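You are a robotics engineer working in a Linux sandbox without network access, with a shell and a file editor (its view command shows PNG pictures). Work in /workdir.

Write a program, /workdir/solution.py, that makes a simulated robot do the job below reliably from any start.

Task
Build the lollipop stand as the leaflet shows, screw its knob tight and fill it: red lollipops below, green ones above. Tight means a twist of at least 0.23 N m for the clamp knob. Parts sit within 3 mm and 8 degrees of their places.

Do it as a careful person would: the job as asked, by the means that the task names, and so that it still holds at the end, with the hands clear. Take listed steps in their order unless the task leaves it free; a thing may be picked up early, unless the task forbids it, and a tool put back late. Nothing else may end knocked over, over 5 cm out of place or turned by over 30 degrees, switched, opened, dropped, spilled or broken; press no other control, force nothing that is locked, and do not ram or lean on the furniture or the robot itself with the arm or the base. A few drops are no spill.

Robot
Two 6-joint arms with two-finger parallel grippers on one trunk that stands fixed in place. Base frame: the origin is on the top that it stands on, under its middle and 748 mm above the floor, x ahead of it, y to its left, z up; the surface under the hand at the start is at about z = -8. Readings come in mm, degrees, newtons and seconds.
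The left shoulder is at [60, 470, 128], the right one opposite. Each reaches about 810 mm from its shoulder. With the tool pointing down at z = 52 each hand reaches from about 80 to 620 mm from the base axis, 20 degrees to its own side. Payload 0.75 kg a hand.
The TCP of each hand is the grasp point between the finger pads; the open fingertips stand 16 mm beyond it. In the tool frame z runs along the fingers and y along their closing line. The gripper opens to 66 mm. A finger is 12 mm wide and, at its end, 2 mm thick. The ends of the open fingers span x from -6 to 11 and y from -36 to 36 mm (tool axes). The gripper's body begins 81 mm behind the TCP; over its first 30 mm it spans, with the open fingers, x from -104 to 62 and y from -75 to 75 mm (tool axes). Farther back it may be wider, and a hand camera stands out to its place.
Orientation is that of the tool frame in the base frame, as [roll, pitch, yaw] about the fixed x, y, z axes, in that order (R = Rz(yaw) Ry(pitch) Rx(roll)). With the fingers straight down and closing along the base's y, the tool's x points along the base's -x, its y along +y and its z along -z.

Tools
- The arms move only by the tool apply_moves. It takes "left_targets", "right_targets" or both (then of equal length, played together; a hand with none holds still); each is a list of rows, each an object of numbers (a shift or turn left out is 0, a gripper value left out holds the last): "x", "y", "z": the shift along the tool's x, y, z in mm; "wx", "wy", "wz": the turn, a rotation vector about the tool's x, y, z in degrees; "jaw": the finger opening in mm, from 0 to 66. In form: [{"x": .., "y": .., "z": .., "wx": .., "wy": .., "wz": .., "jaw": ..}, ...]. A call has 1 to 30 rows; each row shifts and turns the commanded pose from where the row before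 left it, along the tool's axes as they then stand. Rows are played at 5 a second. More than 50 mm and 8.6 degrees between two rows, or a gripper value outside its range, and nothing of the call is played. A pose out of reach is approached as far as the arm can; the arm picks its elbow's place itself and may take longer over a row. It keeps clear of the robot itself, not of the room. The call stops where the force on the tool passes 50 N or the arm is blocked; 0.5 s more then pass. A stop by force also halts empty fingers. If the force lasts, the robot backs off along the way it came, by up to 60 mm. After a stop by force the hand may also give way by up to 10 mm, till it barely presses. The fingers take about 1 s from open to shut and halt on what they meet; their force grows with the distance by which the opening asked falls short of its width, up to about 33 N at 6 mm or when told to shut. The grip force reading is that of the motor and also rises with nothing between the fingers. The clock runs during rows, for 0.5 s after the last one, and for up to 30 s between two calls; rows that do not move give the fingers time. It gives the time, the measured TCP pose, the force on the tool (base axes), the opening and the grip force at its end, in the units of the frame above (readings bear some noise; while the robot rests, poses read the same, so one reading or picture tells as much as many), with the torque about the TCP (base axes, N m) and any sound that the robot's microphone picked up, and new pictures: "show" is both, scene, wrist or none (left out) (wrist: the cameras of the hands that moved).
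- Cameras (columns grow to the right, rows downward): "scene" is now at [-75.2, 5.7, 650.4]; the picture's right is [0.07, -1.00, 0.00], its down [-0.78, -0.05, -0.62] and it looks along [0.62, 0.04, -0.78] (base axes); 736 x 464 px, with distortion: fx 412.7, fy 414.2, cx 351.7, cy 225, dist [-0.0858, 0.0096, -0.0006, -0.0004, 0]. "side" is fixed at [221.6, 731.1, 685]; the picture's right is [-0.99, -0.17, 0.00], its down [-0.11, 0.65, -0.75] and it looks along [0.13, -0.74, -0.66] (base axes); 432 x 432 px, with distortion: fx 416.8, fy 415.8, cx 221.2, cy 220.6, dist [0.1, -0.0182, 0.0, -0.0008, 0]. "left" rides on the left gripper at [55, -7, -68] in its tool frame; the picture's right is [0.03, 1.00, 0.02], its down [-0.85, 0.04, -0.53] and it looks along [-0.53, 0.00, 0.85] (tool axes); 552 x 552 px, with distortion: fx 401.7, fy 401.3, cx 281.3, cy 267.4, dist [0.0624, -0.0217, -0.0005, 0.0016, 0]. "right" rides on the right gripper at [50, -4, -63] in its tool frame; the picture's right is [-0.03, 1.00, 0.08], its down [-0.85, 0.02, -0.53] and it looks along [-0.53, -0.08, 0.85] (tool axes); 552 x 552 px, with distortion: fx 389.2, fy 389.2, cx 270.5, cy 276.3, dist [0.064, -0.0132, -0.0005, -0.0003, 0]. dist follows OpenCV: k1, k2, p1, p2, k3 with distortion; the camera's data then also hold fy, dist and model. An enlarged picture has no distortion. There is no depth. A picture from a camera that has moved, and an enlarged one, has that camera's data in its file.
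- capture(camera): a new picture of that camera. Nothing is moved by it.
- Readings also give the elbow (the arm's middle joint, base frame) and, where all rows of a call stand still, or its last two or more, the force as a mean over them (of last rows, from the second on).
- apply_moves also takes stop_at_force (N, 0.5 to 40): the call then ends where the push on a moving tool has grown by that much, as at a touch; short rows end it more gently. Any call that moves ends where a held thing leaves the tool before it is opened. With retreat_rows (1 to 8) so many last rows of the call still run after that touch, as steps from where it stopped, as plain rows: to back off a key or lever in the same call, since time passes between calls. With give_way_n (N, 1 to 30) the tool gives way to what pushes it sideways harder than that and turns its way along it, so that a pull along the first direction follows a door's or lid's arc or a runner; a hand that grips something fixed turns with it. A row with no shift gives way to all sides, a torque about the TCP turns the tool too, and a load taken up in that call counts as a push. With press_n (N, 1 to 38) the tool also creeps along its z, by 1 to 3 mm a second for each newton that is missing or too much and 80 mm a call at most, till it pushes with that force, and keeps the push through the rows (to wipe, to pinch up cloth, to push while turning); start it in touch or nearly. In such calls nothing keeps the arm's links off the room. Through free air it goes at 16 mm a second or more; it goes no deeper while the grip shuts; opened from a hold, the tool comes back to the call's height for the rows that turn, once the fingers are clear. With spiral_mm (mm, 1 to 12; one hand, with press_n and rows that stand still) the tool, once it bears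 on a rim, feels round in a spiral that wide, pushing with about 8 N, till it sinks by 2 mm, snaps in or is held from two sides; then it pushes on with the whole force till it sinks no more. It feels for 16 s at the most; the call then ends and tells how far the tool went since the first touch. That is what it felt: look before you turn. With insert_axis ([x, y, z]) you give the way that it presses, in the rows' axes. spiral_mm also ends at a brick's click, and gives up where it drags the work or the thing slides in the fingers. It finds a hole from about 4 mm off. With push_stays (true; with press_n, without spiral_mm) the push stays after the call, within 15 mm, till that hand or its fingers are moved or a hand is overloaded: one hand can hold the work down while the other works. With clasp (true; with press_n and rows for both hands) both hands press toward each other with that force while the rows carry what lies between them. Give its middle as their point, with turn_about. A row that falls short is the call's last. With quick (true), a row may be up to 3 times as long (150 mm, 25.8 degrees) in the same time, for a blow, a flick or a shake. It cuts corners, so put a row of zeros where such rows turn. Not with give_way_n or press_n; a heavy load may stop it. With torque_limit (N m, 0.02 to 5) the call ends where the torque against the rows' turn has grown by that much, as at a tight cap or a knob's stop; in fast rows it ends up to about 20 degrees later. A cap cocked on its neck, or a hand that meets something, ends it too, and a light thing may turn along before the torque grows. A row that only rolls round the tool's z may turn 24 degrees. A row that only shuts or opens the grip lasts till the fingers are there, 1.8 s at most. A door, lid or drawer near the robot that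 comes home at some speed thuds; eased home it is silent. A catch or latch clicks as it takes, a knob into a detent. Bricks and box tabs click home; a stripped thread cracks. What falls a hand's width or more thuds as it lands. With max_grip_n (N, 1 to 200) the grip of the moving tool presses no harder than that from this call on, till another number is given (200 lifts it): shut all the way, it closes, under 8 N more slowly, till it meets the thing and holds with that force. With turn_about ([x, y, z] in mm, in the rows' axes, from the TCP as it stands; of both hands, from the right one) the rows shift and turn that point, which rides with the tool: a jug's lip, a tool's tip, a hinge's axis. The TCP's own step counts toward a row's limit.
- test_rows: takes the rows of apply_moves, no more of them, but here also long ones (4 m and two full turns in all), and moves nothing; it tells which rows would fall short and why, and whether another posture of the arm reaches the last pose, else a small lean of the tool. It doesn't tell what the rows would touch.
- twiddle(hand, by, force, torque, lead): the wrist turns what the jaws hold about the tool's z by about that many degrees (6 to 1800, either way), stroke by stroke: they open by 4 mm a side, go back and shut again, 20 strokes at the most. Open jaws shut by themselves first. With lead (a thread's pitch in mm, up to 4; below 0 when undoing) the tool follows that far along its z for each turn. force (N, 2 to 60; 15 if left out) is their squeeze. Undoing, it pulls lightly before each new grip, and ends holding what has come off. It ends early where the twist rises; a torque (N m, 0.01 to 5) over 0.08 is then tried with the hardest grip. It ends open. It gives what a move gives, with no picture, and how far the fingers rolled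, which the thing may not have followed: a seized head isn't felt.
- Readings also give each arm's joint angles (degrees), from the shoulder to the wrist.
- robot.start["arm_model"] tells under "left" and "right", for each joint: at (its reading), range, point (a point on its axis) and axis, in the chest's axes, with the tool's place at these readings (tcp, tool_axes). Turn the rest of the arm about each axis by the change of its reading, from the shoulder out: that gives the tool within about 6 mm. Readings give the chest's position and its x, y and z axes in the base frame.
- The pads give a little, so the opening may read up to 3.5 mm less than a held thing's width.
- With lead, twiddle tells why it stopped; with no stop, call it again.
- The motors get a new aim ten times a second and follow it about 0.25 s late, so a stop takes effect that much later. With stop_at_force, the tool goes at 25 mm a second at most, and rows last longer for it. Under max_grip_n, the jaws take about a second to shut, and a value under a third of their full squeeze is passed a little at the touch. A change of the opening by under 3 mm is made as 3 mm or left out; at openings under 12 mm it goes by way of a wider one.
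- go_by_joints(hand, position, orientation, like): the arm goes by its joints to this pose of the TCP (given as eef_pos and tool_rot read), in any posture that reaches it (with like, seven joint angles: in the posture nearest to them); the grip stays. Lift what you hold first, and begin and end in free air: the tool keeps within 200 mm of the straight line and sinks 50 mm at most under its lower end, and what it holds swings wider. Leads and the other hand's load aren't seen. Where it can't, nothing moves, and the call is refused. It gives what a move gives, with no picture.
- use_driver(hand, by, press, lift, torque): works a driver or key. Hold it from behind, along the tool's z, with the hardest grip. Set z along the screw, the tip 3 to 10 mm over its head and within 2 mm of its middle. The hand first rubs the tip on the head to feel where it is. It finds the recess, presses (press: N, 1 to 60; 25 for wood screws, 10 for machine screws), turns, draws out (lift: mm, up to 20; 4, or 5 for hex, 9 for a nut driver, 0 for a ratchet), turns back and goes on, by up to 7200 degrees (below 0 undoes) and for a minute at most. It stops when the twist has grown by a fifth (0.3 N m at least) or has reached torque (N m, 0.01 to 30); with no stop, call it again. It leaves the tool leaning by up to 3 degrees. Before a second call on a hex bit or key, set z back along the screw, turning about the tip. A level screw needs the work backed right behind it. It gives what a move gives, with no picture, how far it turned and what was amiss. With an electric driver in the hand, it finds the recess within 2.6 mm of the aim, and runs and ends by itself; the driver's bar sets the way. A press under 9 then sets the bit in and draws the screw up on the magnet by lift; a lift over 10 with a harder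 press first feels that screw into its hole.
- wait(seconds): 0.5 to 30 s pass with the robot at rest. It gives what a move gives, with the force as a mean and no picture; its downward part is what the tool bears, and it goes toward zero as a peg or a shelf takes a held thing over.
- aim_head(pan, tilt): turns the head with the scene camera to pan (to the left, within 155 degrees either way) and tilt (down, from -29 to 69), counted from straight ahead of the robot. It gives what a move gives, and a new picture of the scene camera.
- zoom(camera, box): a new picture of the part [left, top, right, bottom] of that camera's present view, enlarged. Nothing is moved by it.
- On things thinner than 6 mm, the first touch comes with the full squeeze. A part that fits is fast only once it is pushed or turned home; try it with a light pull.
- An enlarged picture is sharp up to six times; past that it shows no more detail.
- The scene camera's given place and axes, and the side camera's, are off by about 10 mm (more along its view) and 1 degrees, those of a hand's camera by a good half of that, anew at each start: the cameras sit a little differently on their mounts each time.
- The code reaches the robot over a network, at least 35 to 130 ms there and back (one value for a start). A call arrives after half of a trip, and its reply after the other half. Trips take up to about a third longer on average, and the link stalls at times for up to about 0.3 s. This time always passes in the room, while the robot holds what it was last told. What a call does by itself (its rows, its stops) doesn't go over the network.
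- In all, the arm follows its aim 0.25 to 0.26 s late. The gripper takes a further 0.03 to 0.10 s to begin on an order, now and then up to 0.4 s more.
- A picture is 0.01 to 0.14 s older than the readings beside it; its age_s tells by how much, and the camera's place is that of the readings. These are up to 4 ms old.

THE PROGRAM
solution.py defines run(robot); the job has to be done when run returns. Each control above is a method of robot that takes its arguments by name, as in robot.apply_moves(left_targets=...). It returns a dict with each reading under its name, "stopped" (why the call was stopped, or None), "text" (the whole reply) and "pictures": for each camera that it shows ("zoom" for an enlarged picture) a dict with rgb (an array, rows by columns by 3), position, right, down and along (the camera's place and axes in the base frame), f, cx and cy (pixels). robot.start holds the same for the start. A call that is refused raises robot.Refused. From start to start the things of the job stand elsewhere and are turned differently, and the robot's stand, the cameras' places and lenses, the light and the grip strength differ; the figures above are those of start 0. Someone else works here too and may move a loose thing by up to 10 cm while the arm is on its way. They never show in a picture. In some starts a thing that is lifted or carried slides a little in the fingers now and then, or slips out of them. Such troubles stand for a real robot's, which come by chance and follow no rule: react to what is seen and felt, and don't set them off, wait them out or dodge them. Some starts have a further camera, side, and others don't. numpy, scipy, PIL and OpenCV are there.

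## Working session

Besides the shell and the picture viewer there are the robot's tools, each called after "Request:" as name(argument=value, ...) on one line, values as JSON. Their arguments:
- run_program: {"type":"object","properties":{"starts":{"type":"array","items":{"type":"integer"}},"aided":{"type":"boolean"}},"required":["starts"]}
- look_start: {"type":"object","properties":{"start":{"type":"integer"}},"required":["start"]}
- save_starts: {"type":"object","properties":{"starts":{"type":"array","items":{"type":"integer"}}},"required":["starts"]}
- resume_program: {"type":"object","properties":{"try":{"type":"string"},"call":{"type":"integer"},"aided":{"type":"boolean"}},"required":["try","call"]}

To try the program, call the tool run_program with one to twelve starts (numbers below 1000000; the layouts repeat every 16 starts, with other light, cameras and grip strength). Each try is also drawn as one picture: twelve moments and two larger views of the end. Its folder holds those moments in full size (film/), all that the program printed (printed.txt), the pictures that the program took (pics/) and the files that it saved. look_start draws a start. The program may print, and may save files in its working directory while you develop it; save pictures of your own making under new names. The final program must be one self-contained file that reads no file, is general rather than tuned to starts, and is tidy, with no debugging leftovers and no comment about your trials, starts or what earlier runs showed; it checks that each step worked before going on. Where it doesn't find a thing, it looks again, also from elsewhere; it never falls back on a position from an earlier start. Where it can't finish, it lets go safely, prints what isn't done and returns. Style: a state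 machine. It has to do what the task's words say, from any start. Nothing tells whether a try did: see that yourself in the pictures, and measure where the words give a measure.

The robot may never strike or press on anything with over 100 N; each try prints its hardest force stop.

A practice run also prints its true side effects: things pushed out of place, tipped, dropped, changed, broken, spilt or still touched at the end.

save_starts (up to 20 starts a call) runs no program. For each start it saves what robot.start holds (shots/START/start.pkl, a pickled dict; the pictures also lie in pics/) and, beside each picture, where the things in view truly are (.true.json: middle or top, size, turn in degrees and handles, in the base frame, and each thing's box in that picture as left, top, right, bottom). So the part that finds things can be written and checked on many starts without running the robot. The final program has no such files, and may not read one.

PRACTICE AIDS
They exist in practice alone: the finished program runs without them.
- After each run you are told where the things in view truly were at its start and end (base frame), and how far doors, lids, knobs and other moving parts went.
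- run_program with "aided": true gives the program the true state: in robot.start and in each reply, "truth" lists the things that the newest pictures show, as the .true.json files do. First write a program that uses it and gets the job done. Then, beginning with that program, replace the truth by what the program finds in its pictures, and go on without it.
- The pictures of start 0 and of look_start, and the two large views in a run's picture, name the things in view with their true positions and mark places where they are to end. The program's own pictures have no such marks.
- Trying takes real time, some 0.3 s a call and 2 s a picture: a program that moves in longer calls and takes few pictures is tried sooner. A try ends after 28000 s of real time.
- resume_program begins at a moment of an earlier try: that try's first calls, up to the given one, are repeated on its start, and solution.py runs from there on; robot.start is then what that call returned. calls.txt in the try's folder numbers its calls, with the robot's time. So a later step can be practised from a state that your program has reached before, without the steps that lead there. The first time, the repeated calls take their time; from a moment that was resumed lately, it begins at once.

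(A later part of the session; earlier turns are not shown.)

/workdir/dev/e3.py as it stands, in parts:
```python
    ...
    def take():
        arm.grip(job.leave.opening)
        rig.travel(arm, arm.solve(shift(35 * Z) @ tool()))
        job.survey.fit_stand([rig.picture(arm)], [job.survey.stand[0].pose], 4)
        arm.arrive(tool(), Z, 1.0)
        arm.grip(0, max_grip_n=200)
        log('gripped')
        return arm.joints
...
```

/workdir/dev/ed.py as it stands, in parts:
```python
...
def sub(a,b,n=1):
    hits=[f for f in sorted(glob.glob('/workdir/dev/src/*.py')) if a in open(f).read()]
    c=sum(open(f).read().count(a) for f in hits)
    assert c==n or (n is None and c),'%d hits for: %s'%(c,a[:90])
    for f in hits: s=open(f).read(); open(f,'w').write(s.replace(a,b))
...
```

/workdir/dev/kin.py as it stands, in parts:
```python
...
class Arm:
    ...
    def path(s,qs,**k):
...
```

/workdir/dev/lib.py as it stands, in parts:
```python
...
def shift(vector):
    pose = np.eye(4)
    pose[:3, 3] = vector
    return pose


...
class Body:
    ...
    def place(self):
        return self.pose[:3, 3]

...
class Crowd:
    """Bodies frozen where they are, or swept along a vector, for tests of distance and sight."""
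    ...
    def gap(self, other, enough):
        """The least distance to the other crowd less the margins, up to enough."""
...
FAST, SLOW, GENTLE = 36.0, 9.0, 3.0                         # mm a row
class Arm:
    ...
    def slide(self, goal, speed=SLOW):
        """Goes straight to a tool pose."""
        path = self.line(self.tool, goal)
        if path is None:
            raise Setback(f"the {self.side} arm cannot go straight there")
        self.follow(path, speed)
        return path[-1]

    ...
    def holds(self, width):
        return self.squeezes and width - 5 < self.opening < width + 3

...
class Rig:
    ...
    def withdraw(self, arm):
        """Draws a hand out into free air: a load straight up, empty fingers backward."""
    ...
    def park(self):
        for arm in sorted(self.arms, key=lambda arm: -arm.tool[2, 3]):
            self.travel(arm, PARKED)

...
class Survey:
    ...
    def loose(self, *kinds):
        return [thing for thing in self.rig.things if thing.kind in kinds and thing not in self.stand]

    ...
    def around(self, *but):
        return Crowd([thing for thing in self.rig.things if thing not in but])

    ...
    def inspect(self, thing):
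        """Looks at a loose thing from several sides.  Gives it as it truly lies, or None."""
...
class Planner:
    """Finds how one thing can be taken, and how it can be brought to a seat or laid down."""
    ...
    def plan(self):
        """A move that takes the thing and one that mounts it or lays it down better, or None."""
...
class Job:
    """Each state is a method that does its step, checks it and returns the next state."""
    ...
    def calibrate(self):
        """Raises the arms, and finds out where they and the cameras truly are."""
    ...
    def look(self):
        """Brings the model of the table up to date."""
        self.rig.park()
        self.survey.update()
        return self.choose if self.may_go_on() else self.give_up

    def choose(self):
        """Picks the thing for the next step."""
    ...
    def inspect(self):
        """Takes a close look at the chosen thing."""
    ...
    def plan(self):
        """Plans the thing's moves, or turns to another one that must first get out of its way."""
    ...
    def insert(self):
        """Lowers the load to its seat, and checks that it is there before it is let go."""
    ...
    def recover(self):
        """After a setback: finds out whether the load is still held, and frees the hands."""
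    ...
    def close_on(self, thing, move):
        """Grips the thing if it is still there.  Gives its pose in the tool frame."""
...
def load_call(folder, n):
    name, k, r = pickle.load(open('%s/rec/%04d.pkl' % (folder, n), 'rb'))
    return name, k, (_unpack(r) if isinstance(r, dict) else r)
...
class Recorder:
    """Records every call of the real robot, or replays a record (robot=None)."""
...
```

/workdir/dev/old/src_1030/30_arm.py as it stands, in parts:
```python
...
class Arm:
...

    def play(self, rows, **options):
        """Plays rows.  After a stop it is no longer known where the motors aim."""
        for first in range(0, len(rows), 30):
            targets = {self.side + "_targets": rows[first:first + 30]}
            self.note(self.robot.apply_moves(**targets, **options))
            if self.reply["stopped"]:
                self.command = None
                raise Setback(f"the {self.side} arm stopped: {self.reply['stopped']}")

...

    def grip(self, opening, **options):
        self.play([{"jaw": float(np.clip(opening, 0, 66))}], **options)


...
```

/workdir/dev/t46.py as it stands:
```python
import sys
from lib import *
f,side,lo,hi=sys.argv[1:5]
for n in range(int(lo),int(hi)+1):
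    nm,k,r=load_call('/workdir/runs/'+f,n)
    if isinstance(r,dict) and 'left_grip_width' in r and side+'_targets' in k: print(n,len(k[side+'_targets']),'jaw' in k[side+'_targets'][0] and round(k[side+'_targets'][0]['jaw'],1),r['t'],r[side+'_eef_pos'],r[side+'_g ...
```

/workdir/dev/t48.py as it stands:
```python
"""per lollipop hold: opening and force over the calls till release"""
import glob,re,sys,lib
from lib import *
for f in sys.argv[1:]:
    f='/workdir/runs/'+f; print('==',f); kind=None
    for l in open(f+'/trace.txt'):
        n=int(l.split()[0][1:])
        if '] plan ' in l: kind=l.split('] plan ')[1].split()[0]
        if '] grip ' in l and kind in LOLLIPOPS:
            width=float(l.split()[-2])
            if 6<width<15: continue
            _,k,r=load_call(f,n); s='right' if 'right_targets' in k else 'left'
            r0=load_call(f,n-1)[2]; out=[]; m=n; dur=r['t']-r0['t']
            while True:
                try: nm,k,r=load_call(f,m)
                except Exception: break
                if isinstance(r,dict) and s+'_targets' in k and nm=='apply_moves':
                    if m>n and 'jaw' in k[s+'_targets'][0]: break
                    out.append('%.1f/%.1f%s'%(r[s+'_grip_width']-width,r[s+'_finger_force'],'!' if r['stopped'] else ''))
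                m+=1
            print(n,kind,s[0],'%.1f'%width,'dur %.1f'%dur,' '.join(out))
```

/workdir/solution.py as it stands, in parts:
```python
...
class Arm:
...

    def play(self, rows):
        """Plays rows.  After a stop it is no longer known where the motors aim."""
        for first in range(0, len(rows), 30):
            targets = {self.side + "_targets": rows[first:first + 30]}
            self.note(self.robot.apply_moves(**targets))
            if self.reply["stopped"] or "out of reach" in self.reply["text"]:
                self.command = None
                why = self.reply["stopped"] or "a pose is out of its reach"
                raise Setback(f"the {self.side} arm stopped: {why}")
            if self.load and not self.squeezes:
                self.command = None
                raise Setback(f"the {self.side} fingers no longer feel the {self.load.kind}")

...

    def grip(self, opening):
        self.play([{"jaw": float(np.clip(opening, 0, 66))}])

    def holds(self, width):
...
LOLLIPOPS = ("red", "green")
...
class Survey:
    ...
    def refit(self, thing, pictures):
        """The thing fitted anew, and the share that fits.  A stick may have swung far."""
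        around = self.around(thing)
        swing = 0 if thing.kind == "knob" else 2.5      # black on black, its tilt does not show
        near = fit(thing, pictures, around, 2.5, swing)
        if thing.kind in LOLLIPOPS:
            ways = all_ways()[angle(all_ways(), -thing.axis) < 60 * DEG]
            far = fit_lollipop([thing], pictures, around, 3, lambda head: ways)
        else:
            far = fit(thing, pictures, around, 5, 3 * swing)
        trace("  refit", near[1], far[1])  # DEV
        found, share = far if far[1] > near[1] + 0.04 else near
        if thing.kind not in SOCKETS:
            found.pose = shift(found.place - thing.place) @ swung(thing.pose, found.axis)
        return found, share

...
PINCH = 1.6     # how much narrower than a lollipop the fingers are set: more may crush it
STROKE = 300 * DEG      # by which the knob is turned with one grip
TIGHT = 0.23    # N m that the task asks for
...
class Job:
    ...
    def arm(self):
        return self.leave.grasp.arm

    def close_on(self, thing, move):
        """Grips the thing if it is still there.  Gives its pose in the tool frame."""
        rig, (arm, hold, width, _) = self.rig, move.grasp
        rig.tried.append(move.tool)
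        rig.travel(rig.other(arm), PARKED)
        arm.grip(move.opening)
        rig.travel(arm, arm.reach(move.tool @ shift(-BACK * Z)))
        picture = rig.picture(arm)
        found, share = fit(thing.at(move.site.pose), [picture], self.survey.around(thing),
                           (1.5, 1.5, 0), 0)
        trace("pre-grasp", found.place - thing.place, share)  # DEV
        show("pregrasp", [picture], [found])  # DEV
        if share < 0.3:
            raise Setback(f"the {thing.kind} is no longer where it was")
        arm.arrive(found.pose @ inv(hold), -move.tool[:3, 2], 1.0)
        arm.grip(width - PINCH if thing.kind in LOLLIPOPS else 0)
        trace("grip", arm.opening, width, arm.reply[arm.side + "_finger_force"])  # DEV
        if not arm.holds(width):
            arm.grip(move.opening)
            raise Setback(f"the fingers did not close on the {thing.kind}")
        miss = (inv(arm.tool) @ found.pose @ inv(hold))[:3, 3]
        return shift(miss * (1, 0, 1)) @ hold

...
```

```bash
cd /workdir/dev; export OMP_NUM_THREADS=1; python3 t48.py 034_start119 $(cd ../runs; ls -d 033_* | head -3) 2>&1 | cut -c1-230 | head -70
```

```text
== /workdir/runs/034_start119
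159 red l 25.1 dur 2.0 0.5/2.9 0.5/3.2 -0.7/3.5 -0.9/2.4 -0.9/2.7 -0.9/2.6 -0.9/3.0
192 green l 26.0 dur 1.8 0.4/3.6 0.1/4.0 0.1/4.3 0.1/3.4 0.1/3.8 0.1/3.7
228 green l 25.9 dur 2.1 -0.5/4.3 -0.5/4.4 -0.5/3.4 -0.5/3.5 -0.5/3.8
831 red r 25.6 dur 2.5 -2.3/3.2 -2.3/3.1 -2.3/2.8 -2.3/3.4 -2.3/3.8 -2.3/3.6 -2.3/3.3 -2.3/2.8 -2.3/2.9 -2.3/2.8 -2.3/3.1 -2.3/3.2
888 red l 25.1 dur 1.9 -0.7/4.0 -0.7/3.7 -0.7/3.4 -0.7/3.1 -0.7/3.9 -0.7/3.9 -0.7/3.4 -0.7/3.8 -0.7/3.4 -0.7/3.3 -0.7/3.7 -0.7/3.6
941 red l 25.9 dur 2.5 -1.8/3.8 -1.8/3.7 -1.8/3.7 -1.8/4.2 -1.8/3.7 -1.8/3.9 -1.8/3.6 -1.8/3.9 -1.8/3.6 -1.8/4.0 -1.8/3.7 -1.8/3.7 -1.8/3.2 -1.8/3.5 -1.8/3.3
1016 red l 25.9 dur 2.0 0.0/3.0 -1.1/4.4 -1.2/3.4 -1.2/2.9 -1.2/3.1 -1.2/3.1
1050 red l 25.9 dur 3.0 -2.2/6.3 -2.8/5.2 -2.8/4.7 -2.8/5.5 -2.8/5.3 -2.8/4.8 -2.8/4.7 -2.8/5.3 -2.8/5.5 -2.8/4.6 -2.8/4.9 -2.8/4.9 -2.8/5.0 -2.8/5.4 -2.8/4.4 -2.8/5.2 -2.8/4.6 -2.8/4.9 -2.8/4.6
1119 green r 25.6 dur 2.5 -2.2/3.2 -2.2/3.5 -2.2/3.2 -2.2/3.1 -2.2/2.6 -2.2/3.2 -2.2/3.4 -2.2/3.1 -2.2/3.2 -2.2/3.5 -2.2/3.6 -2.2/2.7 -2.2/3.5 -2.2/3.4 -2.1/2.9
1170 green l 25.6 dur 2.0 -1.4/4.6 -1.5/3.9 -1.5/3.5 -1.5/4.4 -1.5/3.6 -1.5/4.4 -1.5/4.1 -1.5/3.8 -1.5/4.2 -1.5/4.4 -1.5/3.7 -1.5/4.2 -1.5/3.7 -1.5/3.6 -1.5/3.8 -1.5/3.5 -1.5/3.9
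1229 green l 25.1 dur 2.2 0.3/11.0 -0.1/4.7 -0.1/4.2 -0.4/3.3 -0.4/3.7 -0.4/3.4 -0.4/3.7 -0.4/3.7 -0.4/3.3 -0.4/3.0 -0.4/3.9 -0.4/3.1 -0.4/3.5 -0.5/3.2
1281 green r 25.1 dur 2.0 0.8/3.0 0.8/3.3 0.8/2.8 0.8/2.7 0.8/3.0 0.8/3.2 0.8/2.8 0.8/2.9 0.8/2.9 0.8/2.9
== /workdir/runs/033_start1
155 red r 23.4 dur 2.0 -0.2/3.7 -0.2/4.1 -0.2/3.5 -0.2/3.7 -0.2/3.5
689 red l 23.4 dur 2.0 -0.5/5.3 -0.5/5.0 -0.5/4.8 -0.5/4.7 -0.5/4.7 -0.5/5.0 -0.5/5.0 -0.5/4.1 -0.5/4.6 -0.5/5.0
742 red r 23.4 dur 2.3 -0.2/5.3 0.1/6.0 0.1/5.6 0.1/5.6 0.1/5.4 0.1/5.2 0.1/5.5 0.1/5.3 0.1/5.3 0.1/5.3 0.1/5.2 0.1/5.4 0.1/5.6 0.1/5.6 0.1/6.0
792 red l 23.4 dur 2.1 -0.5/5.1 -0.5/5.3 -0.5/5.3 -0.5/4.9 -0.5/4.4 -0.5/5.3 -0.5/4.7 -0.5/4.9 -0.5/5.1 -0.5/5.2 -0.5/4.4 -0.5/5.0
850 red l 23.4 dur 2.1 -0.5/4.4 -0.5/3.7 -0.5/4.7 -0.5/4.5 -0.5/4.8 -0.5/4.1 -0.5/4.3 -0.5/3.5 -0.2/4.9
903 green l 23.4 dur 1.8 1.0/4.5 1.0/4.4 1.0/4.5 1.0/4.2 1.0/4.2 1.0/4.7 1.0/4.7 1.0/3.5
950 green l 23.4 dur 2.1 0.7/4.7 0.7/4.1 0.7/3.4 0.7/3.7 0.7/3.9 0.7/4.3 0.7/4.8 0.7/4.4 0.7/3.7
1004 green l 23.4 dur 2.1 -0.2/3.6 -0.2/3.9 -0.2/3.3 -0.2/4.2 -0.2/3.7 -0.2/3.8 -0.2/3.6
1039 green l 23.4 dur 2.0 1.0/3.9 1.0/3.8 1.0/4.3 1.0/4.0 1.0/3.5 1.0/3.3 1.0/3.4 1.0/3.2 1.0/3.2 1.0/3.6
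1083 green r 23.4 dur 2.1 0.4/4.3 0.4/4.1 0.4/4.7 0.4/4.2 0.4/4.1 0.4/4.6 0.4/5.0 0.4/4.4 0.4/4.4
== /workdir/runs/033_start105
157 green r 23.7 dur 1.9 0.7/4.5 0.7/4.8 0.7/4.4 0.7/4.5 0.3/4.5
690 red r 23.7 dur 1.9 0.7/5.3 0.7/5.6 0.7/5.6 0.7/5.3 0.7/5.5 0.7/5.1 0.7/5.4 0.3/2.5
742 red l 23.7 dur 2.0 -0.5/6.2 -0.5/5.7 -0.5/6.0 -0.5/5.6 -0.5/6.1 -0.5/5.5 -0.5/5.7 -0.5/5.7 -0.5/5.9 -0.5/5.4
798 red r 23.7 dur 1.3 -0.1/5.8 -0.1/5.5 -0.1/5.1 -0.1/5.5 -0.1/4.8 -0.1/5.1 -0.1/5.6 -0.1/5.1 -0.1/5.4
843 red r 23.7 dur 1.9 0.3/3.7 0.3/3.2 0.3/3.6 0.3/3.5 0.3/3.8 0.3/3.6 0.3/3.9 0.3/3.6 0.3/3.7 0.3/3.2 0.3/3.8 0.3/4.0 0.3/3.5 0.3/3.5 0.3/3.9 0.3/3.6 0.3/3.7 0.3/3.5 -0.1/3.7
916 red l 23.7 dur 1.9 -0.1/4.4 -0.1/4.4 -0.1/4.3 -0.1/4.3 -0.1/4.3 -0.1/3.8 -0.1/4.8 -0.1/4.5 -0.1/3.5 -0.1/4.0 -0.1/4.0 -0.1/4.0 -0.1/4.4
978 green l 23.7 dur 1.9 0.3/3.5 0.3/3.8 0.3/3.8 0.3/3.2 0.3/3.6 0.3/4.5 0.3/4.0 0.3/3.5 0.3/3.8 0.3/3.9 0.3/4.0 0.3/3.5 0.3/3.5 0.3/3.6 0.3/3.6 0.3/3.7 0.3/3.9 0.3/4.0 0.3/3.5 0.3/4.0 0.3/3.8
1047 green r 23.7 dur 2.0 0.3/4.8 0.3/4.5 0.3/4.5 0.3/4.9 0.3/4.5 0.3/4.7 0.3/4.5 0.3/4.8 0.3/4.4 0.3/4.6 0.3/3.8 0.3/3.8
1102 green l 23.7 dur 2.0 0.7/5.4 0.7/4.8 0.7/5.1 0.7/5.2 0.7/4.9 0.7/4.6 0.7/4.9 0.7/5.4 0.7/5.3 0.3/4.8
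1166 green r 23.7 dur 1.9 0.3/2.9 0.3/3.1 0.3/2.8 0.3/3.3 0.3/3.2 0.3/2.8 0.3/3.4 0.3/3.2 0.3/3.3 0.3/2.6 0.3/2.7 0.3/3.9
== /workdir/runs/033_start113
158 red l 23.5 dur 2.0 -0.1/4.0 -0.1/4.5 -0.1/4.3 -0.1/4.2 -0.1/4.5
190 red r 23.5 dur 2.0 0.2/5.4 0.2/4.5 0.2/4.9 0.2/5.2 0.2/5.4 0.2/5.7
222 green l 23.5 dur 2.0 -0.4/5.5 -0.4/5.5 -0.4/6.2 -0.4/5.9 -0.4/6.0
776 red r 23.5 dur 1.4 0.8/5.2 0.8/5.6 0.8/4.9 0.8/5.9 0.8/5.8 0.8/5.3 0.8/5.4 0.8/5.2 0.8/5.4 0.8/5.4 0.8/5.2
835 red l 23.5 dur 1.8 0.5/6.5 0.5/6.3 0.5/6.8 0.5/6.8 0.5/6.8 0.5/7.1 0.5/6.5 0.5/7.0 0.5/6.8 0.5/6.4 0.5/6.9 0.5/6.8 0.5/6.1 0.5/6.8 0.5/6.2 0.5/6.8 0.5/6.9 0.5/6.9 0.2/5.5
903 red r 23.5 dur 2.0 -0.1/3.8 -0.1/3.3 -0.1/3.7 -0.1/3.7 -0.1/3.8 -0.1/4.4 -0.1/3.4 -0.1/4.3 -0.1/4.0 -0.1/4.2
957 red r 23.5 dur 2.0 0.5/5.3 0.5/4.6 0.5/4.6 0.5/5.0 0.5/4.6 0.5/5.1 0.5/4.5 0.5/4.7 0.5/4.4 0.5/4.4 0.5/4.8 0.5/5.0 0.5/4.5 0.5/4.8 0.5/4.4 0.5/4.8 0.5/4.9 0.5/4.3
1020 green l 23.5 dur 2.0 1.1/5.1 1.1/5.8 1.1/5.3 1.1/5.7 1.1/5.3 1.1/5.6 1.1/5.3 1.1/4.8 1.1/5.7 1.1/5.6 1.1/4.7
1067 green l 23.5 dur 2.0 1.1/3.0 1.1/3.6 1.1/3.8 1.1/3.3 1.1/3.0 1.1/3.7 1.1/3.5 1.1/3.3 1.1/3.5 1.1/3.0 1.1/3.4 1.1/3.4 1.1/3.8 1.1/2.7 1.1/3.5 1.1/3.2 1.1/3.6 1.1/3.1 1.1/3.9 1.1/3.2 1.1/3.0 1.1/3.6
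1139 green l 23.5 dur 2.0 -0.1/4.9 -0.1/4.4 -0.1/4.2 -0.1/4.1 -0.1/4.4 -0.1/4.8 -0.1/4.9 -0.1/4.0
1174 green r 23.5 dur 2.5 -0.4/7.1 -0.4/6.5 -0.4/7.2 -0.4/6.2 -0.4/6.6 -0.4/6.2 -0.4/6.8 -0.4/6.6 -0.4/7.2 -0.4/6.8 -0.4/6.9 -0.4/7.0 -0.4/6.2
1237 green r 23.5 dur 2.0 -0.1/4.9 -0.1/3.7 -0.1/4.4 -0.1/4.5 -0.1/4.0 -0.1/4.8 -0.1/4.2 -0.1/4.1 -0.1/5.0
```

```bash
cd /workdir/runs/046_start15; ls; cat printed.txt | head -30; grep -ril "broken" . | head; cd /workdir/dev; python3 t46.py 046_start15 left 775 800; python3 - <<'E'
import sys; sys.path.insert(0,'/workdir/dev')
from lib import *
for f,n in (('046_start15',779),('046_start15',780),('046_start166',1102),('046_start166',1103)):
    nm,k,r=load_call('/workdir/runs/'+f,n); print(f,n,nm,str(k)[:300]); print(r['text'][:1500]); print()
E
```

```text
calls.txt
dbg
film
film.png
pics
printed.txt
rec
solution.py
trace.txt
The knob is tight with a twist of 0.37 N m.
Setback in pick: the left arm stopped: stopped in row 1 (left hand): the held thing left the tool; the commanded pose is now the measured one
Setback in pick: the left arm stopped: stopped in row 1 (left hand): the held thing left the tool; the commanded pose is now the measured one
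Setback in pick: the left arm stopped: stopped in row 1 (left hand): the held thing left the tool; the commanded pose is now the measured one
Setback in pick: the left arm stopped: stopped in row 1 (left hand): the held thing left the tool; the commanded pose is now the measured one
The red has slipped out of the fingers.
Setback in pick: the fingers did not close on the red
Setback in pick: the fingers did not close on the red
Setback in pick: the left fingers no longer feel the red
The red has slipped out of the fingers.
Setback in pick: the left arm stopped: stopped in row 1 (left hand): the held thing left the tool; the commanded pose is now the measured one
Not done: red, red, red, red, green, green, green, green
775 9 False 1077.7 [505.0, -56.3, 25.0] 42.2 0.0 [-10.8, 11.5, 1.0]  
776 8 False 1079.9 [505.4, -61.3, 15.3] 42.2 0.1 [-11.8, 11.4, 1.6]  
777 4 False 1081.2 [502.6, -58.3, 21.6] 42.2 0.1 [12.2, -12.7, -3.3]  
778 7 False 1083.2 [506.3, -61.7, 15.8] 42.2 0.0 [-12.5, 11.1, 1.7]  
779 1 22.8 1084.2 [506.8, -61.6, 15.7] 21.8 27.2 [-2.9, 2.9, 1.9]  
780 9 False 1085.0 [506.3, -61.2, 15.5] 22.4 0.1 [-8.3, 8.1, -0.2] stopped in row 1 (left hand): the held thing left the tool; the commanded pose is now the measured one 
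781 5 False 1086.6 [504.1, -55.4, 18.8] 22.4 0.1 [12.8, -13.6, -4.1]  
784 24 False 1092.9 [311.3, 464.4, 361.9] 22.4 0.0 [5.2, -0.8, 4.6]  
791 9 False 1096.4 [343.0, 443.4, 158.5] 22.4 0.0 [0.3, -0.5, 4.1]  
794 16 False 1100.4 [351.3, 337.2, 127.1] 22.4 0.0 [-7.6, 4.7, -1.1]  
796 1 42.6 1106.2 [351.5, 336.8, 126.9] 42.5 0.1 [-0.3, -0.5, 0.9]  
798 19 False 1110.6 [309.8, 377.2, 54.6] 42.5 0.1 [5.2, -5.2, -1.9]  
800 12 False 1113.7 [336.4, 385.1, 18.7] 42.5 0.0 [-4.6, 3.3, 2.4]  
046_start15 779 apply_moves {'left_targets': [{'jaw': 22.839561562886203}]}
t: 1084.2
left_eef_pos: [506.8, -61.6, 15.7]
left_tool_rot: [177.8, -39.7, -68.6]
left_force: [-2.9, 2.9, 1.9]
left_mean force: [-9.78, 9.7, 1.47]
left_ft_torque: [0.07, 0.2, -0.07]
left_grip_width: 21.8
left_finger_force: 27.2
left_joint angles: [45.2, 57.9, 0.0, 45.1, 24.9, 43.2, 142.6]
left_elbow: [261.0, 266.9, 236.9]
right_eef_pos: [314.6, -473.8, 356.1]
right_tool_rot: [-178.3, 14.7, 179.1]
right_force: [1.6, 0.3, -4.1]
right_mean force: [1.55, 0.53, -3.5]
right_ft_torque: [0.06, -0.24, -0.02]
right_grip_width: 24.8
right_finger_force: 0.1
right_joint angles: [0.8, -24.3, 0.0, 90.0, -2.2, 99.7, 1.2]
right_elbow: [-9.1, -470.8, 425.9]
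left joints allow a turn about the tool's z of: [310.0, -30.0]
chest position: [0.0, -0.1, 127.9]
chest axes: [[1.0, 0.0, 0.0], [0.0, 1.0, 0.0], [0.0, 0.0, 1.0]]
head pan, tilt: [0.0, 60.0]

046_start15 780 apply_moves {'left_targets': [{'x': 20.3, 'y': -1.9, 'z': -19.6, 'wx': 0.65, 'wy': 1.54, 'wz': 0.58}, {'x': 3.5, 'y': 0.0, 'z': -4.4, 'wx': 0.0, 'wy': 0.0, 'wz': 0.01}, {'x': 5.2, 'y': 0.1, 'z': -6.5, 'wx': -0.01, 'wy': 0.0, 'wz': 0.01}, {'x': 5.3, 'y': 0.4, 'z': -6.5, 'wx': -0.02, 'wy': 0.0, 'wz': 0.02}, {'x':
t: 1085.0
left_eef_pos: [506.3, -61.2, 15.5]
left_tool_rot: [177.8, -39.3, -68.6]
left_force: [-8.3, 8.1, -0.2]
left_ft_torque: [-0.19, -0.13, 0.13]
left_grip_width: 22.4
left_finger_force: 0.1
left_joint angles: [45.2, 57.9, 0.0, 45.0, 24.7, 43.6, 142.8]
left_elbow: [261.0, 266.9, 236.9]
right_eef_pos: [314.3, -473.9, 355.9]
right_tool_rot: [-178.3, 14.5, 179.1]
right_force: [-2.8, -1.2, -5.5]
right_ft_torque: [0.04, -0.27, 0.05]
right_grip_width: 24.8
right_finger_force: 0.1
right_joint angles: [0.8, -24.3, 0.0, 90.0, -2.1, 99.8, 1.2]
right_elbow: [-9.1, -470.8, 425.9]
left joints allow a turn about the tool's z of: [310.0, -30.0]
chest position: [0.0, -0.1, 127.9]
chest axes: [[1.0, 0.0, 0.0], [0.0, 1.0, 0.0], [0.0, 0.0, 1.0]]
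head pan, tilt: [0.0, 60.0]
stopped in row 1 (left hand): the held thing left the tool; the commanded pose is now the measured one

046_start166 1102 apply_moves {'left_targets': [{'jaw': 21.398086681676798}]}
t: 1598.3
left_eef_pos: [414.6, 155.6, 13.5]
left_tool_rot: [-177.9, 10.4, -74.6]
left_force: [-1.3, 2.1, -0.7]
left_mean force: [-0.3, 0.45, 3.13]
left_ft_torque: [-0.23, -0.09, 0.02]
left_grip_width: 21.2
left_finger_force: 4.1
left_joint angles: [44.5, 36.7, 0.0, 77.5, -7.3, 73.9, 152.2]
left_elbow: [221.9, 311.0, 333.0]
right_eef_pos: [318.1, -472.4, 360.1]
right_tool_rot: [-179.0, 17.0, -179.7]
right_force: [-0.3, -0.2, -4.3]
right_mean force: [0.54, 0.28, -5.39]
right_ft_torque: [0.11, -0.27, 0.03]
right_grip_width: 41.4
right_finger_force: 0.0
right_joint angles: [0.3, -24.9, 0.0, 90.2, -1.0, 97.9, -0.2]
right_elbow: [-12.0, -470.0, 424.9]
left joints allow a turn about the tool's z of: [320.0, -20.0]
chest position: [-0.2, 0.1, 127.9]
chest axes: [[1.0, 0.0, 0.0], [0.0, 1.0, 0.0], [0.0, 0.0, 1.0]]
head pan, tilt: [0.1, 60.0]

046_start166 1103 apply_moves {'left_targets': [{'x': 2.2, 'y': -2.9, 'z': -20.7, 'wx': 1.16, 'wy': 1.9, 'wz': -0.15}, {'x': -0.9, 'y': -0.1, 'z': -5.5, 'wx': 0.01, 'wy': -0.0, 'wz': -0.01}, {'x': -1.5, 'y': -0.3, 'z': -8.3, 'wx': 0.01, 'wy': -0.01, 'wz': -0.02}, {'x': -1.5, 'y': -0.3, 'z': -8.2, 'wx': 0.0, 'wy': -0.0, 'wz': -0.
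t: 1599.7
left_eef_pos: [414.6, 155.5, 19.3]
left_tool_rot: [-177.7, 10.2, -74.5]
left_force: [2.0, -1.0, 0.7]
left_ft_torque: [0.19, 0.07, 0.01]
left_grip_width: 20.2
left_finger_force: 27.5
left_joint angles: [44.6, 36.1, 0.0, 77.4, -7.3, 74.4, 152.2]
left_elbow: [220.0, 312.0, 335.2]
right_eef_pos: [317.8, -472.4, 359.8]
right_tool_rot: [-179.0, 16.8, -179.7]
right_force: [-3.3, 0.3, -4.3]
right_ft_torque: [-0.02, -0.25, 0.0]
right_grip_width: 41.4
right_finger_force: 0.0
right_joint angles: [0.3, -24.9, 0.0, 90.2, -1.0, 98.0, -0.2]
right_elbow: [-12.0, -470.0, 424.9]
left joints allow a turn about the tool's z of: [320.0, -20.0]
chest position: [-0.2, 0.1, 127.9]
chest axes: [[1.0, 0.0, 0.0], [0.0, 1.0, 0.0], [0.0, 0.0, 1.0]]
head pan, tilt: [0.1, 60.0]
stopped in row 2 (left hand): the held thing left the tool; the commanded pose is now the measured one
```

```bash
cd /workdir/dev; cat ed.py build.py; cat > e.py <<'E'
from ed import *
sub('''    def play(self, rows):
''','''    def play(self, rows, **options):
''')
sub('self.robot.apply_moves(**targets))','self.robot.apply_moves(**targets, **options))')
sub('''    def grip(self, opening):
        self.play([{"jaw": float(np.clip(opening, 0, 66))}])
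''','''    def grip(self, opening, force=200):
        self.play([{"jaw": float(np.clip(opening, 0, 66))}], max_grip_n=force)
''')
sub('''        arm.grip(width - PINCH if thing.kind in LOLLIPOPS else 0)
''','''        if thing.kind in LOLLIPOPS:
            arm.grip(width - PINCH, LIGHT)
        else:
            arm.grip(0)
''')
sub('''STROKE = 300''','''LIGHT = 4.0     # N with which it is held at the most
STROKE = 300''')
E
python3 e.py; grep -n "max_grip_n" /workdir/runs/034_start119/solution.py
```

```text
import glob
def sub(a,b,n=1):
    hits=[f for f in sorted(glob.glob('/workdir/dev/src/*.py')) if a in open(f).read()]
    c=sum(open(f).read().count(a) for f in hits)
    assert c==n or (n is None and c),'%d hits for: %s'%(c,a[:90])
    for f in hits: s=open(f).read(); open(f,'w').write(s.replace(a,b))
def between(a,z,b):
    """replaces from a up to (not including) z"""
    hits=[f for f in sorted(glob.glob('/workdir/dev/src/*.py')) if a in open(f).read()]
    assert len(hits)==1 and open(hits[0]).read().count(a)==1,'hits %s for: %s'%(hits,a[:90])
    s=open(hits[0]).read(); i=s.index(a); j=s.index(z,i+len(a)) if z else len(s); open(hits[0],'w').write(s[:i]+b+s[j:])
"""build.py final | dev [experiment.py] [resume FOLDER N]"""
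import glob,sys,re
src=''.join(open(f).read() for f in sorted(glob.glob('/workdir/dev/src/*.py')))
a=sys.argv[1:]
if a[0]=='final':
    out=''.join(l for l in src.splitlines(True) if '# DEV' not in l).rstrip()+'\n'
else:
    out=src+'\n\n'+open('/workdir/dev/devtools.py').read()
    open('/workdir/dev/lib.py','w').write(out)
    if a[0]=='lib': sys.exit()
    for x in a[1:]:
        if x.endswith('.py'): out+=open('/workdir/dev/'+x).read()
        else: out+='\n'+x+'\n'
compile(out,'solution.py','exec')
open('/workdir/solution.py','w').write(out)
print(len(out.splitlines()),'lines')
2120:        arm.grip(0, max_grip_n=SQUEEZE if thing.kind in LOLLIPOPS else 200)
2147:        arm.grip(0, max_grip_n=200)
```

```bash
cd /workdir/dev; cat > e.py <<'E'
from ed import *
sub('''    def grip(self, opening, force=200):
        self.play([{"jaw": float(np.clip(opening, 0, 66))}], max_grip_n=force)
''','''    def grip(self, opening, **options):
        self.play([{"jaw": float(np.clip(opening, 0, 66))}], **options)
''')
sub('''            arm.grip(width - PINCH, LIGHT)
        else:
            arm.grip(0)
''','''            arm.grip(width - PINCH, max_grip_n=LIGHT)
        else:
            arm.grip(0, max_grip_n=FIRM)
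''')
sub('''        arm.grip(0)
        if not arm.holds(self.leave''','''        arm.grip(0, max_grip_n=FIRM)
        if not arm.holds(self.leave''')
sub('''STROKE = 300''','''FIRM = 200.0    # the same for the parts of the stand: no limit
STROKE = 300''')
E
python3 e.py
cat > x3.py <<'E'

def snapshot(obj): pass
def checkpoint(obj): pass
def run(robot):
    robot = Recorder(robot); job = Job(robot); sv = job.survey
    job.calibrate(); job.look(); job.choose(); job.inspect()
    todo = [t for kind in LOLLIPOPS for t in sorted(sv.loose(kind), key=lambda t: -Crowd([t]).gap(sv.around(t), 50) + 0.1 * norm(t.place - (300, 0, 0)))[:2]]
    for thing in todo:
        job.thing = thing
        try:
            job.inspect()
            job.take, job.leave = Planner(job.rig, job.thing).plan()
            arm = job.arm; width = job.take.grasp.width; out = []
            def say(tag=""): out.append("%s%.1f/%.1f" % (tag, arm.opening - width, arm.reply[arm.side + "_finger_force"]))
            job.close_on(job.thing, job.take); say("|")
            at = arm.tool
            for k in range(4):
                try:
                    arm.slide(shift(15 * Z) @ at); say()
                    arm.slide(shift(1 * Z) @ at, GENTLE); say()
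                except Setback as e:
                    say("!")
                    arm.slide(shift(1 * Z) @ at, GENTLE); say()
                arm.grip(job.take.opening)
                if k < 3:
                    arm.grip(width - PINCH, max_grip_n=LIGHT); say("|")
            print(job.thing.kind, job.thing.place.round(), arm.side[0], "%.1f" % width, " ".join(out))
            job.rig.withdraw(arm)
        except Setback as e:
            print(thing.kind, e, arm.opening - width); job.recover()
    job.rig.park()
E
python3 build.py dev x3.py
```

```text
2438 lines
```

Request:
run_program(starts=[119,162,15,166], aided=true)

```text
start 119: the program ran to its end; ended at 381 s after 272 calls; force stops 0; side effects: ls red broken; ls red broken; picture: runs/047_start119/film.png
truly, at the start (base frame, mm): large tier middle [157.0, 258.0, 9.0], turned 68.0 degrees; small tier middle [284.0, -103.0, 9.0], turned -99.0 degrees; spacer sleeve middle [307.0, -244.0, 16.0], turned 158.0 degrees; red lollipop middle [404.0, 244.0, 22.0], turned -49.0 degrees; green lollipop middle [359.0, 86.0, 3.0], turned 37.0 degrees; green lollipop middle [369.0, 479.0, 3.0], turned -77.0 degrees; red lollipop middle [464.0, 319.0, 3.0], turned -117.0 degrees; green lollipop middle [86.0, -43.0, 3.0], turned 24.0 degrees; red lollipop middle [371.0, 66.0, 9.0], turned -73.0 degrees; green lollipop middle [392.0, -253.0, 3.0], turned 154.0 degrees; red lollipop middle [263.0, -352.0, 3.0], turned -124.0 degrees; clamp knob middle [193.0, -109.0, 9.0], turned 174.0 degrees; lollipop stand foot middle [277.0, 44.0, 74.0], turned -124.0 degrees; lollipop holder middle [415.0, -163.0, 18.0], turned -70.0 degrees; lollipop holder middle [374.0, 254.0, 14.0], turned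 -85.0 degrees; leaflet middle [634.0, 155.0, 133.0], turned -81.0 degrees
truly, at the end (base frame, mm): large tier middle [157.0, 258.0, 9.0], turned 68.0 degrees; small tier middle [284.0, -103.0, 9.0], turned -99.0 degrees; spacer sleeve middle [307.0, -244.0, 16.0], turned 158.0 degrees; red lollipop middle [404.0, 244.0, 22.0], turned -49.0 degrees; green lollipop middle [359.0, 86.0, 3.0], turned 37.0 degrees; green lollipop middle [372.0, 480.0, 3.0], turned -75.0 degrees; red lollipop middle [464.0, 319.0, 3.0], turned -117.0 degrees; green lollipop middle [88.0, -41.0, 3.0], turned 26.0 degrees; red lollipop middle [368.0, 70.0, 8.0], turned -65.0 degrees; green lollipop middle [392.0, -253.0, 3.0], turned 154.0 degrees; red lollipop middle [264.0, -351.0, 3.0], turned -124.0 degrees; clamp knob middle [193.0, -109.0, 9.0], turned 174.0 degrees; lollipop holder middle [374.0, 254.0, 14.0], turned -85.0 degrees
red [ 289. -371.    6.] r 25.7 |-0.3/3.1 !-1.3/1.4 -1.3/1.6 |-2.0/8.6 !-1.5/0.0 -1.5/0.0 |-0.5/0.1 -0.5/0.1 -0.5/0.1 |-2.6/0.1 -2.6/0.1 -2.6/0.0
red [397.  76.   8.] l 25.2 |-1.8/19.4 !0.2/0.0 0.2/0.0 |-0.9/0.0 -0.9/0.0 -0.9/0.0 |-0.9/0.0 -0.9/0.1 -0.9/0.1 |0.2/0.1 -2.8/0.0 -2.4/1.2
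green [ 70. -16.   8.] r 26.0 |0.1/2.5 -0.1/2.4 -0.1/2.0 |0.0/3.3 -0.3/3.0 -0.3/3.0 |-0.3/2.8 -0.4/2.4 -0.4/3.1 |-0.3/2.7 -0.4/2.7 -0.4/2.8
green [389. 494.   7.] l 25.2 |-0.0/3.3 -0.0/2.9 -0.0/3.3 |0.9/2.2 -0.1/3.6 -0.1/4.0 |0.7/2.9 -0.1/2.4 -0.1/3.2 |-0.2/0.8 -1.1/3.2 -1.1/3.1

start 162: the program ran to its end; ended at 386 s after 276 calls; force stops 0; side effects: ls green broken; ls green broken; ls red broken; picture: runs/047_start162/film.png
truly, at the start (base frame, mm): large tier middle [182.0, 131.0, 12.0], turned 129.0 degrees; small tier middle [255.0, -385.0, 12.0], turned -47.0 degrees; spacer sleeve middle [501.0, -366.0, 19.0], turned -92.0 degrees; red lollipop middle [494.0, 165.0, 6.0], turned -38.0 degrees; green lollipop middle [406.0, -46.0, 6.0], turned 27.0 degrees; green lollipop middle [329.0, 47.0, 6.0], turned 69.0 degrees; red lollipop middle [454.0, 124.0, 6.0], turned -59.0 degrees; green lollipop middle [122.0, -100.0, 6.0], turned -139.0 degrees; red lollipop middle [416.0, -297.0, 6.0], turned -108.0 degrees; green lollipop middle [134.0, -284.0, 6.0], turned 78.0 degrees; red lollipop middle [240.0, -240.0, 6.0], turned -150.0 degrees; clamp knob middle [131.0, -308.0, 12.0], turned -178.0 degrees; lollipop holder middle [386.0, 101.0, 20.0], turned -62.0 degrees; lollipop stand foot middle [276.0, -119.0, 78.0], turned -87.0 degrees; lollipop holder middle [371.0, -335.0, 16.0], turned -80.0 degrees; leaflet middle [627.0, -94.0, 122.0], turned -76.0 degrees
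truly, at the end (base frame, mm): large tier middle [182.0, 131.0, 12.0], turned 129.0 degrees; small tier middle [255.0, -385.0, 12.0], turned -47.0 degrees; spacer sleeve middle [501.0, -366.0, 19.0], turned -92.0 degrees; red lollipop middle [494.0, 165.0, 6.0], turned -38.0 degrees; green lollipop middle [406.0, -46.0, 6.0], turned 27.0 degrees; green lollipop middle [329.0, 48.0, 10.0], turned 97.0 degrees; red lollipop middle [454.0, 121.0, 6.0], turned -58.0 degrees; green lollipop middle [121.0, -98.0, 6.0], turned -135.0 degrees; red lollipop middle [416.0, -297.0, 6.0], turned -108.0 degrees; green lollipop middle [134.0, -284.0, 6.0], turned 78.0 degrees; red lollipop middle [240.0, -237.0, 6.0], turned -151.0 degrees; clamp knob middle [131.0, -308.0, 12.0], turned -178.0 degrees; lollipop holder middle [371.0, -335.0, 16.0], turned -80.0 degrees
red [483. 129.  11.] l 25.6 |0.8/2.8 0.8/3.0 0.8/3.0 |1.0/2.7 1.0/2.2 1.0/3.0 |1.0/2.4 1.0/2.5 1.0/2.4 |1.0/2.7 1.0/2.7 1.0/2.5
red [ 242. -271.   10.] r 26.1 |-2.0/7.9 !-1.7/1.4 -1.7/1.8 |-2.1/11.5 -2.0/0.0 -2.0/0.1 |-0.9/0.0 -0.9/0.0 -0.9/0.0 |-0.9/0.0 -0.9/0.1 -0.9/0.1
green [ 129. -130.   10.] r 25.6 |0.8/2.7 0.8/3.0 0.8/2.8 |-1.2/0.7 !-1.3/0.0 -1.3/0.0 |-0.3/0.1 -0.3/0.0 -0.3/0.0 |-1.3/0.2 -1.3/0.0 -1.3/0.1
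green [358.  51.  12.] r 25.6 |-1.9/10.2 !-1.9/0.1 -1.9/0.0 |-0.8/0.0 -0.8/0.1 -0.8/0.0 |-0.8/0.1 -0.8/0.1 -0.8/0.1 |-0.8/0.1 -0.8/0.1 -0.8/0.0

start 15: the program ran to its end; ended at 420 s after 278 calls; force stops 0; side effects: ls red broken; ls green broken; picture: runs/047_start15/film.png
truly, at the start (base frame, mm): large tier middle [200.0, 268.0, 5.0], turned 4.0 degrees; small tier middle [161.0, -309.0, 5.0], turned 132.0 degrees; spacer sleeve middle [336.0, -159.0, 11.0], turned 108.0 degrees; red lollipop middle [363.0, 407.0, -1.0], turned -32.0 degrees; green lollipop middle [272.0, 424.0, -1.0], turned -100.0 degrees; green lollipop middle [480.0, 32.0, 3.0], turned -99.0 degrees; red lollipop middle [145.0, 111.0, -1.0], turned -161.0 degrees; green lollipop middle [464.0, -189.0, -1.0], turned 43.0 degrees; red lollipop middle [497.0, -97.0, -1.0], turned 139.0 degrees; green lollipop middle [164.0, -204.0, -1.0], turned -71.0 degrees; red lollipop middle [462.0, 151.0, -1.0], turned -47.0 degrees; clamp knob middle [226.0, -61.0, 5.0], turned 134.0 degrees; lollipop holder middle [404.0, 298.0, 12.0], turned -76.0 degrees; lollipop stand foot middle [287.0, 93.0, 66.0], turned -132.0 degrees; lollipop holder middle [390.0, -100.0, 9.0], turned -85.0 degrees; leaflet middle [646.0, 156.0, 126.0], turned -79.0 degrees
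truly, at the end (base frame, mm): large tier middle [200.0, 268.0, 5.0], turned 4.0 degrees; small tier middle [161.0, -309.0, 5.0], turned 132.0 degrees; spacer sleeve middle [336.0, -159.0, 11.0], turned 108.0 degrees; red lollipop middle [363.0, 407.0, -1.0], turned -32.0 degrees; green lollipop middle [272.0, 424.0, -1.0], turned -100.0 degrees; green lollipop middle [480.0, 30.0, -1.0], turned -104.0 degrees; red lollipop middle [143.0, 107.0, -1.0], turned -162.0 degrees; green lollipop middle [464.0, -189.0, -1.0], turned 43.0 degrees; red lollipop middle [497.0, -99.0, -1.0], turned 139.0 degrees; green lollipop middle [167.0, -206.0, -2.0], turned 164.0 degrees; red lollipop middle [462.0, 151.0, -1.0], turned -47.0 degrees; clamp knob middle [226.0, -61.0, 5.0], turned 134.0 degrees; lollipop holder middle [404.0, 298.0, 12.0], turned -76.0 degrees
red [146. 143.   3.] l 23.7 |0.8/3.3 0.8/3.1 0.8/3.0 |0.4/3.7 0.4/4.0 0.4/4.1 |0.8/2.9 0.8/3.4 0.8/3.3 |0.4/3.3 0.4/3.7 0.4/3.9
red [503. -65.   2.] r 24.2 |-0.4/7.2 !-1.4/1.7 -1.4/1.5 |-1.8/0.1 -1.8/0.1 -1.8/0.5 |-2.4/0.0 -2.4/0.0 -2.4/0.1 |-2.8/0.2 -2.8/0.1 -2.8/0.0
green [507.  32.   3.] r 24.4 |0.1/2.7 -0.3/2.8 -0.3/3.0 |0.1/3.3 -0.3/2.7 -0.3/2.6 |0.1/3.7 -0.3/2.8 -0.3/3.0 |-0.6/3.4 -0.6/3.6 -0.6/4.1
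green [ 183. -180.    3.] r 24.4 |0.1/2.6 -0.6/4.8 -0.6/4.4 |0.1/2.3 !-2.0/0.0 -1.3/1.9 |-2.0/5.0 -2.3/4.3 -2.3/4.2 |-2.0/5.6 -2.6/3.9 -2.6/4.1

start 166: the program ran to its end; ended at 381 s after 269 calls; force stops 0; side effects: none; picture: runs/047_start166/film.png
truly, at the start (base frame, mm): large tier middle [233.0, 160.0, 8.0], turned 170.0 degrees; small tier middle [204.0, -205.0, 8.0], turned 130.0 degrees; spacer sleeve middle [359.0, -303.0, 14.0], turned 18.0 degrees; red lollipop middle [505.0, 265.0, 2.0], turned -97.0 degrees; green lollipop middle [408.0, 185.0, 6.0], turned 12.0 degrees; green lollipop middle [196.0, -9.0, 2.0], turned -134.0 degrees; red lollipop middle [429.0, 67.0, 2.0], turned -43.0 degrees; green lollipop middle [557.0, -262.0, 2.0], turned 80.0 degrees; red lollipop middle [120.0, -5.0, 2.0], turned -4.0 degrees; green lollipop middle [405.0, -64.0, 2.0], turned -34.0 degrees; red lollipop middle [288.0, -303.0, 2.0], turned 174.0 degrees; clamp knob middle [371.0, -438.0, 8.0], turned -94.0 degrees; lollipop stand foot middle [329.0, -78.0, 66.0], turned -128.0 degrees; lollipop holder middle [400.0, 97.0, 15.0], turned -156.0 degrees; lollipop holder middle [432.0, -268.0, 12.0], turned -83.0 degrees; leaflet middle [689.0, -52.0, 136.0], turned -87.0 degrees
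truly, at the end (base frame, mm): large tier middle [233.0, 160.0, 8.0], turned 170.0 degrees; small tier middle [204.0, -205.0, 8.0], turned 130.0 degrees; spacer sleeve middle [359.0, -303.0, 14.0], turned 18.0 degrees; red lollipop middle [505.0, 265.0, 2.0], turned -97.0 degrees; green lollipop middle [408.0, 185.0, 6.0], turned 11.0 degrees; green lollipop middle [200.0, -11.0, 6.0], turned -104.0 degrees; red lollipop middle [429.0, 67.0, 2.0], turned -43.0 degrees; green lollipop middle [557.0, -262.0, 2.0], turned 80.0 degrees; red lollipop middle [123.0, -3.0, 2.0], turned -2.0 degrees; green lollipop middle [405.0, -64.0, 2.0], turned -34.0 degrees; red lollipop middle [287.0, -303.0, 2.0], turned 174.0 degrees; clamp knob middle [371.0, -438.0, 8.0], turned -94.0 degrees; lollipop holder middle [432.0, -268.0, 12.0], turned -83.0 degrees
red [ 285. -329.    7.] r 23.0 |-0.0/3.1 -0.0/3.7 -0.0/3.5 |-0.3/5.7 -0.3/5.6 -0.3/5.9 |-0.3/4.9 -0.3/4.9 -0.3/5.5 |-0.0/4.0 -0.0/3.5 -0.0/4.2
red [117.  24.   6.] l 23.3 |0.8/2.4 0.5/2.0 0.5/3.0 |0.1/5.7 0.1/5.4 0.1/5.1 |0.5/3.8 0.5/3.8 0.5/4.1 |-0.3/5.3 -0.3/5.4 -0.3/5.1
green [219. -17.   6.] l 22.6 |0.8/4.4 0.8/3.8 0.8/3.5 |0.4/4.6 0.1/4.0 0.1/4.4 |0.4/3.2 0.1/3.4 0.1/3.1 |0.1/3.1 0.1/2.3 0.1/3.1
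green [412. 159.   7.] l 23.0 |-0.0/4.0 -0.0/4.4 -0.0/3.7 |-0.0/3.5 -0.0/3.3 -0.0/3.3 |-0.0/2.8 -0.0/3.3 -0.0/3.1 |-0.7/5.5 -0.7/6.5 -0.7/5.7
```

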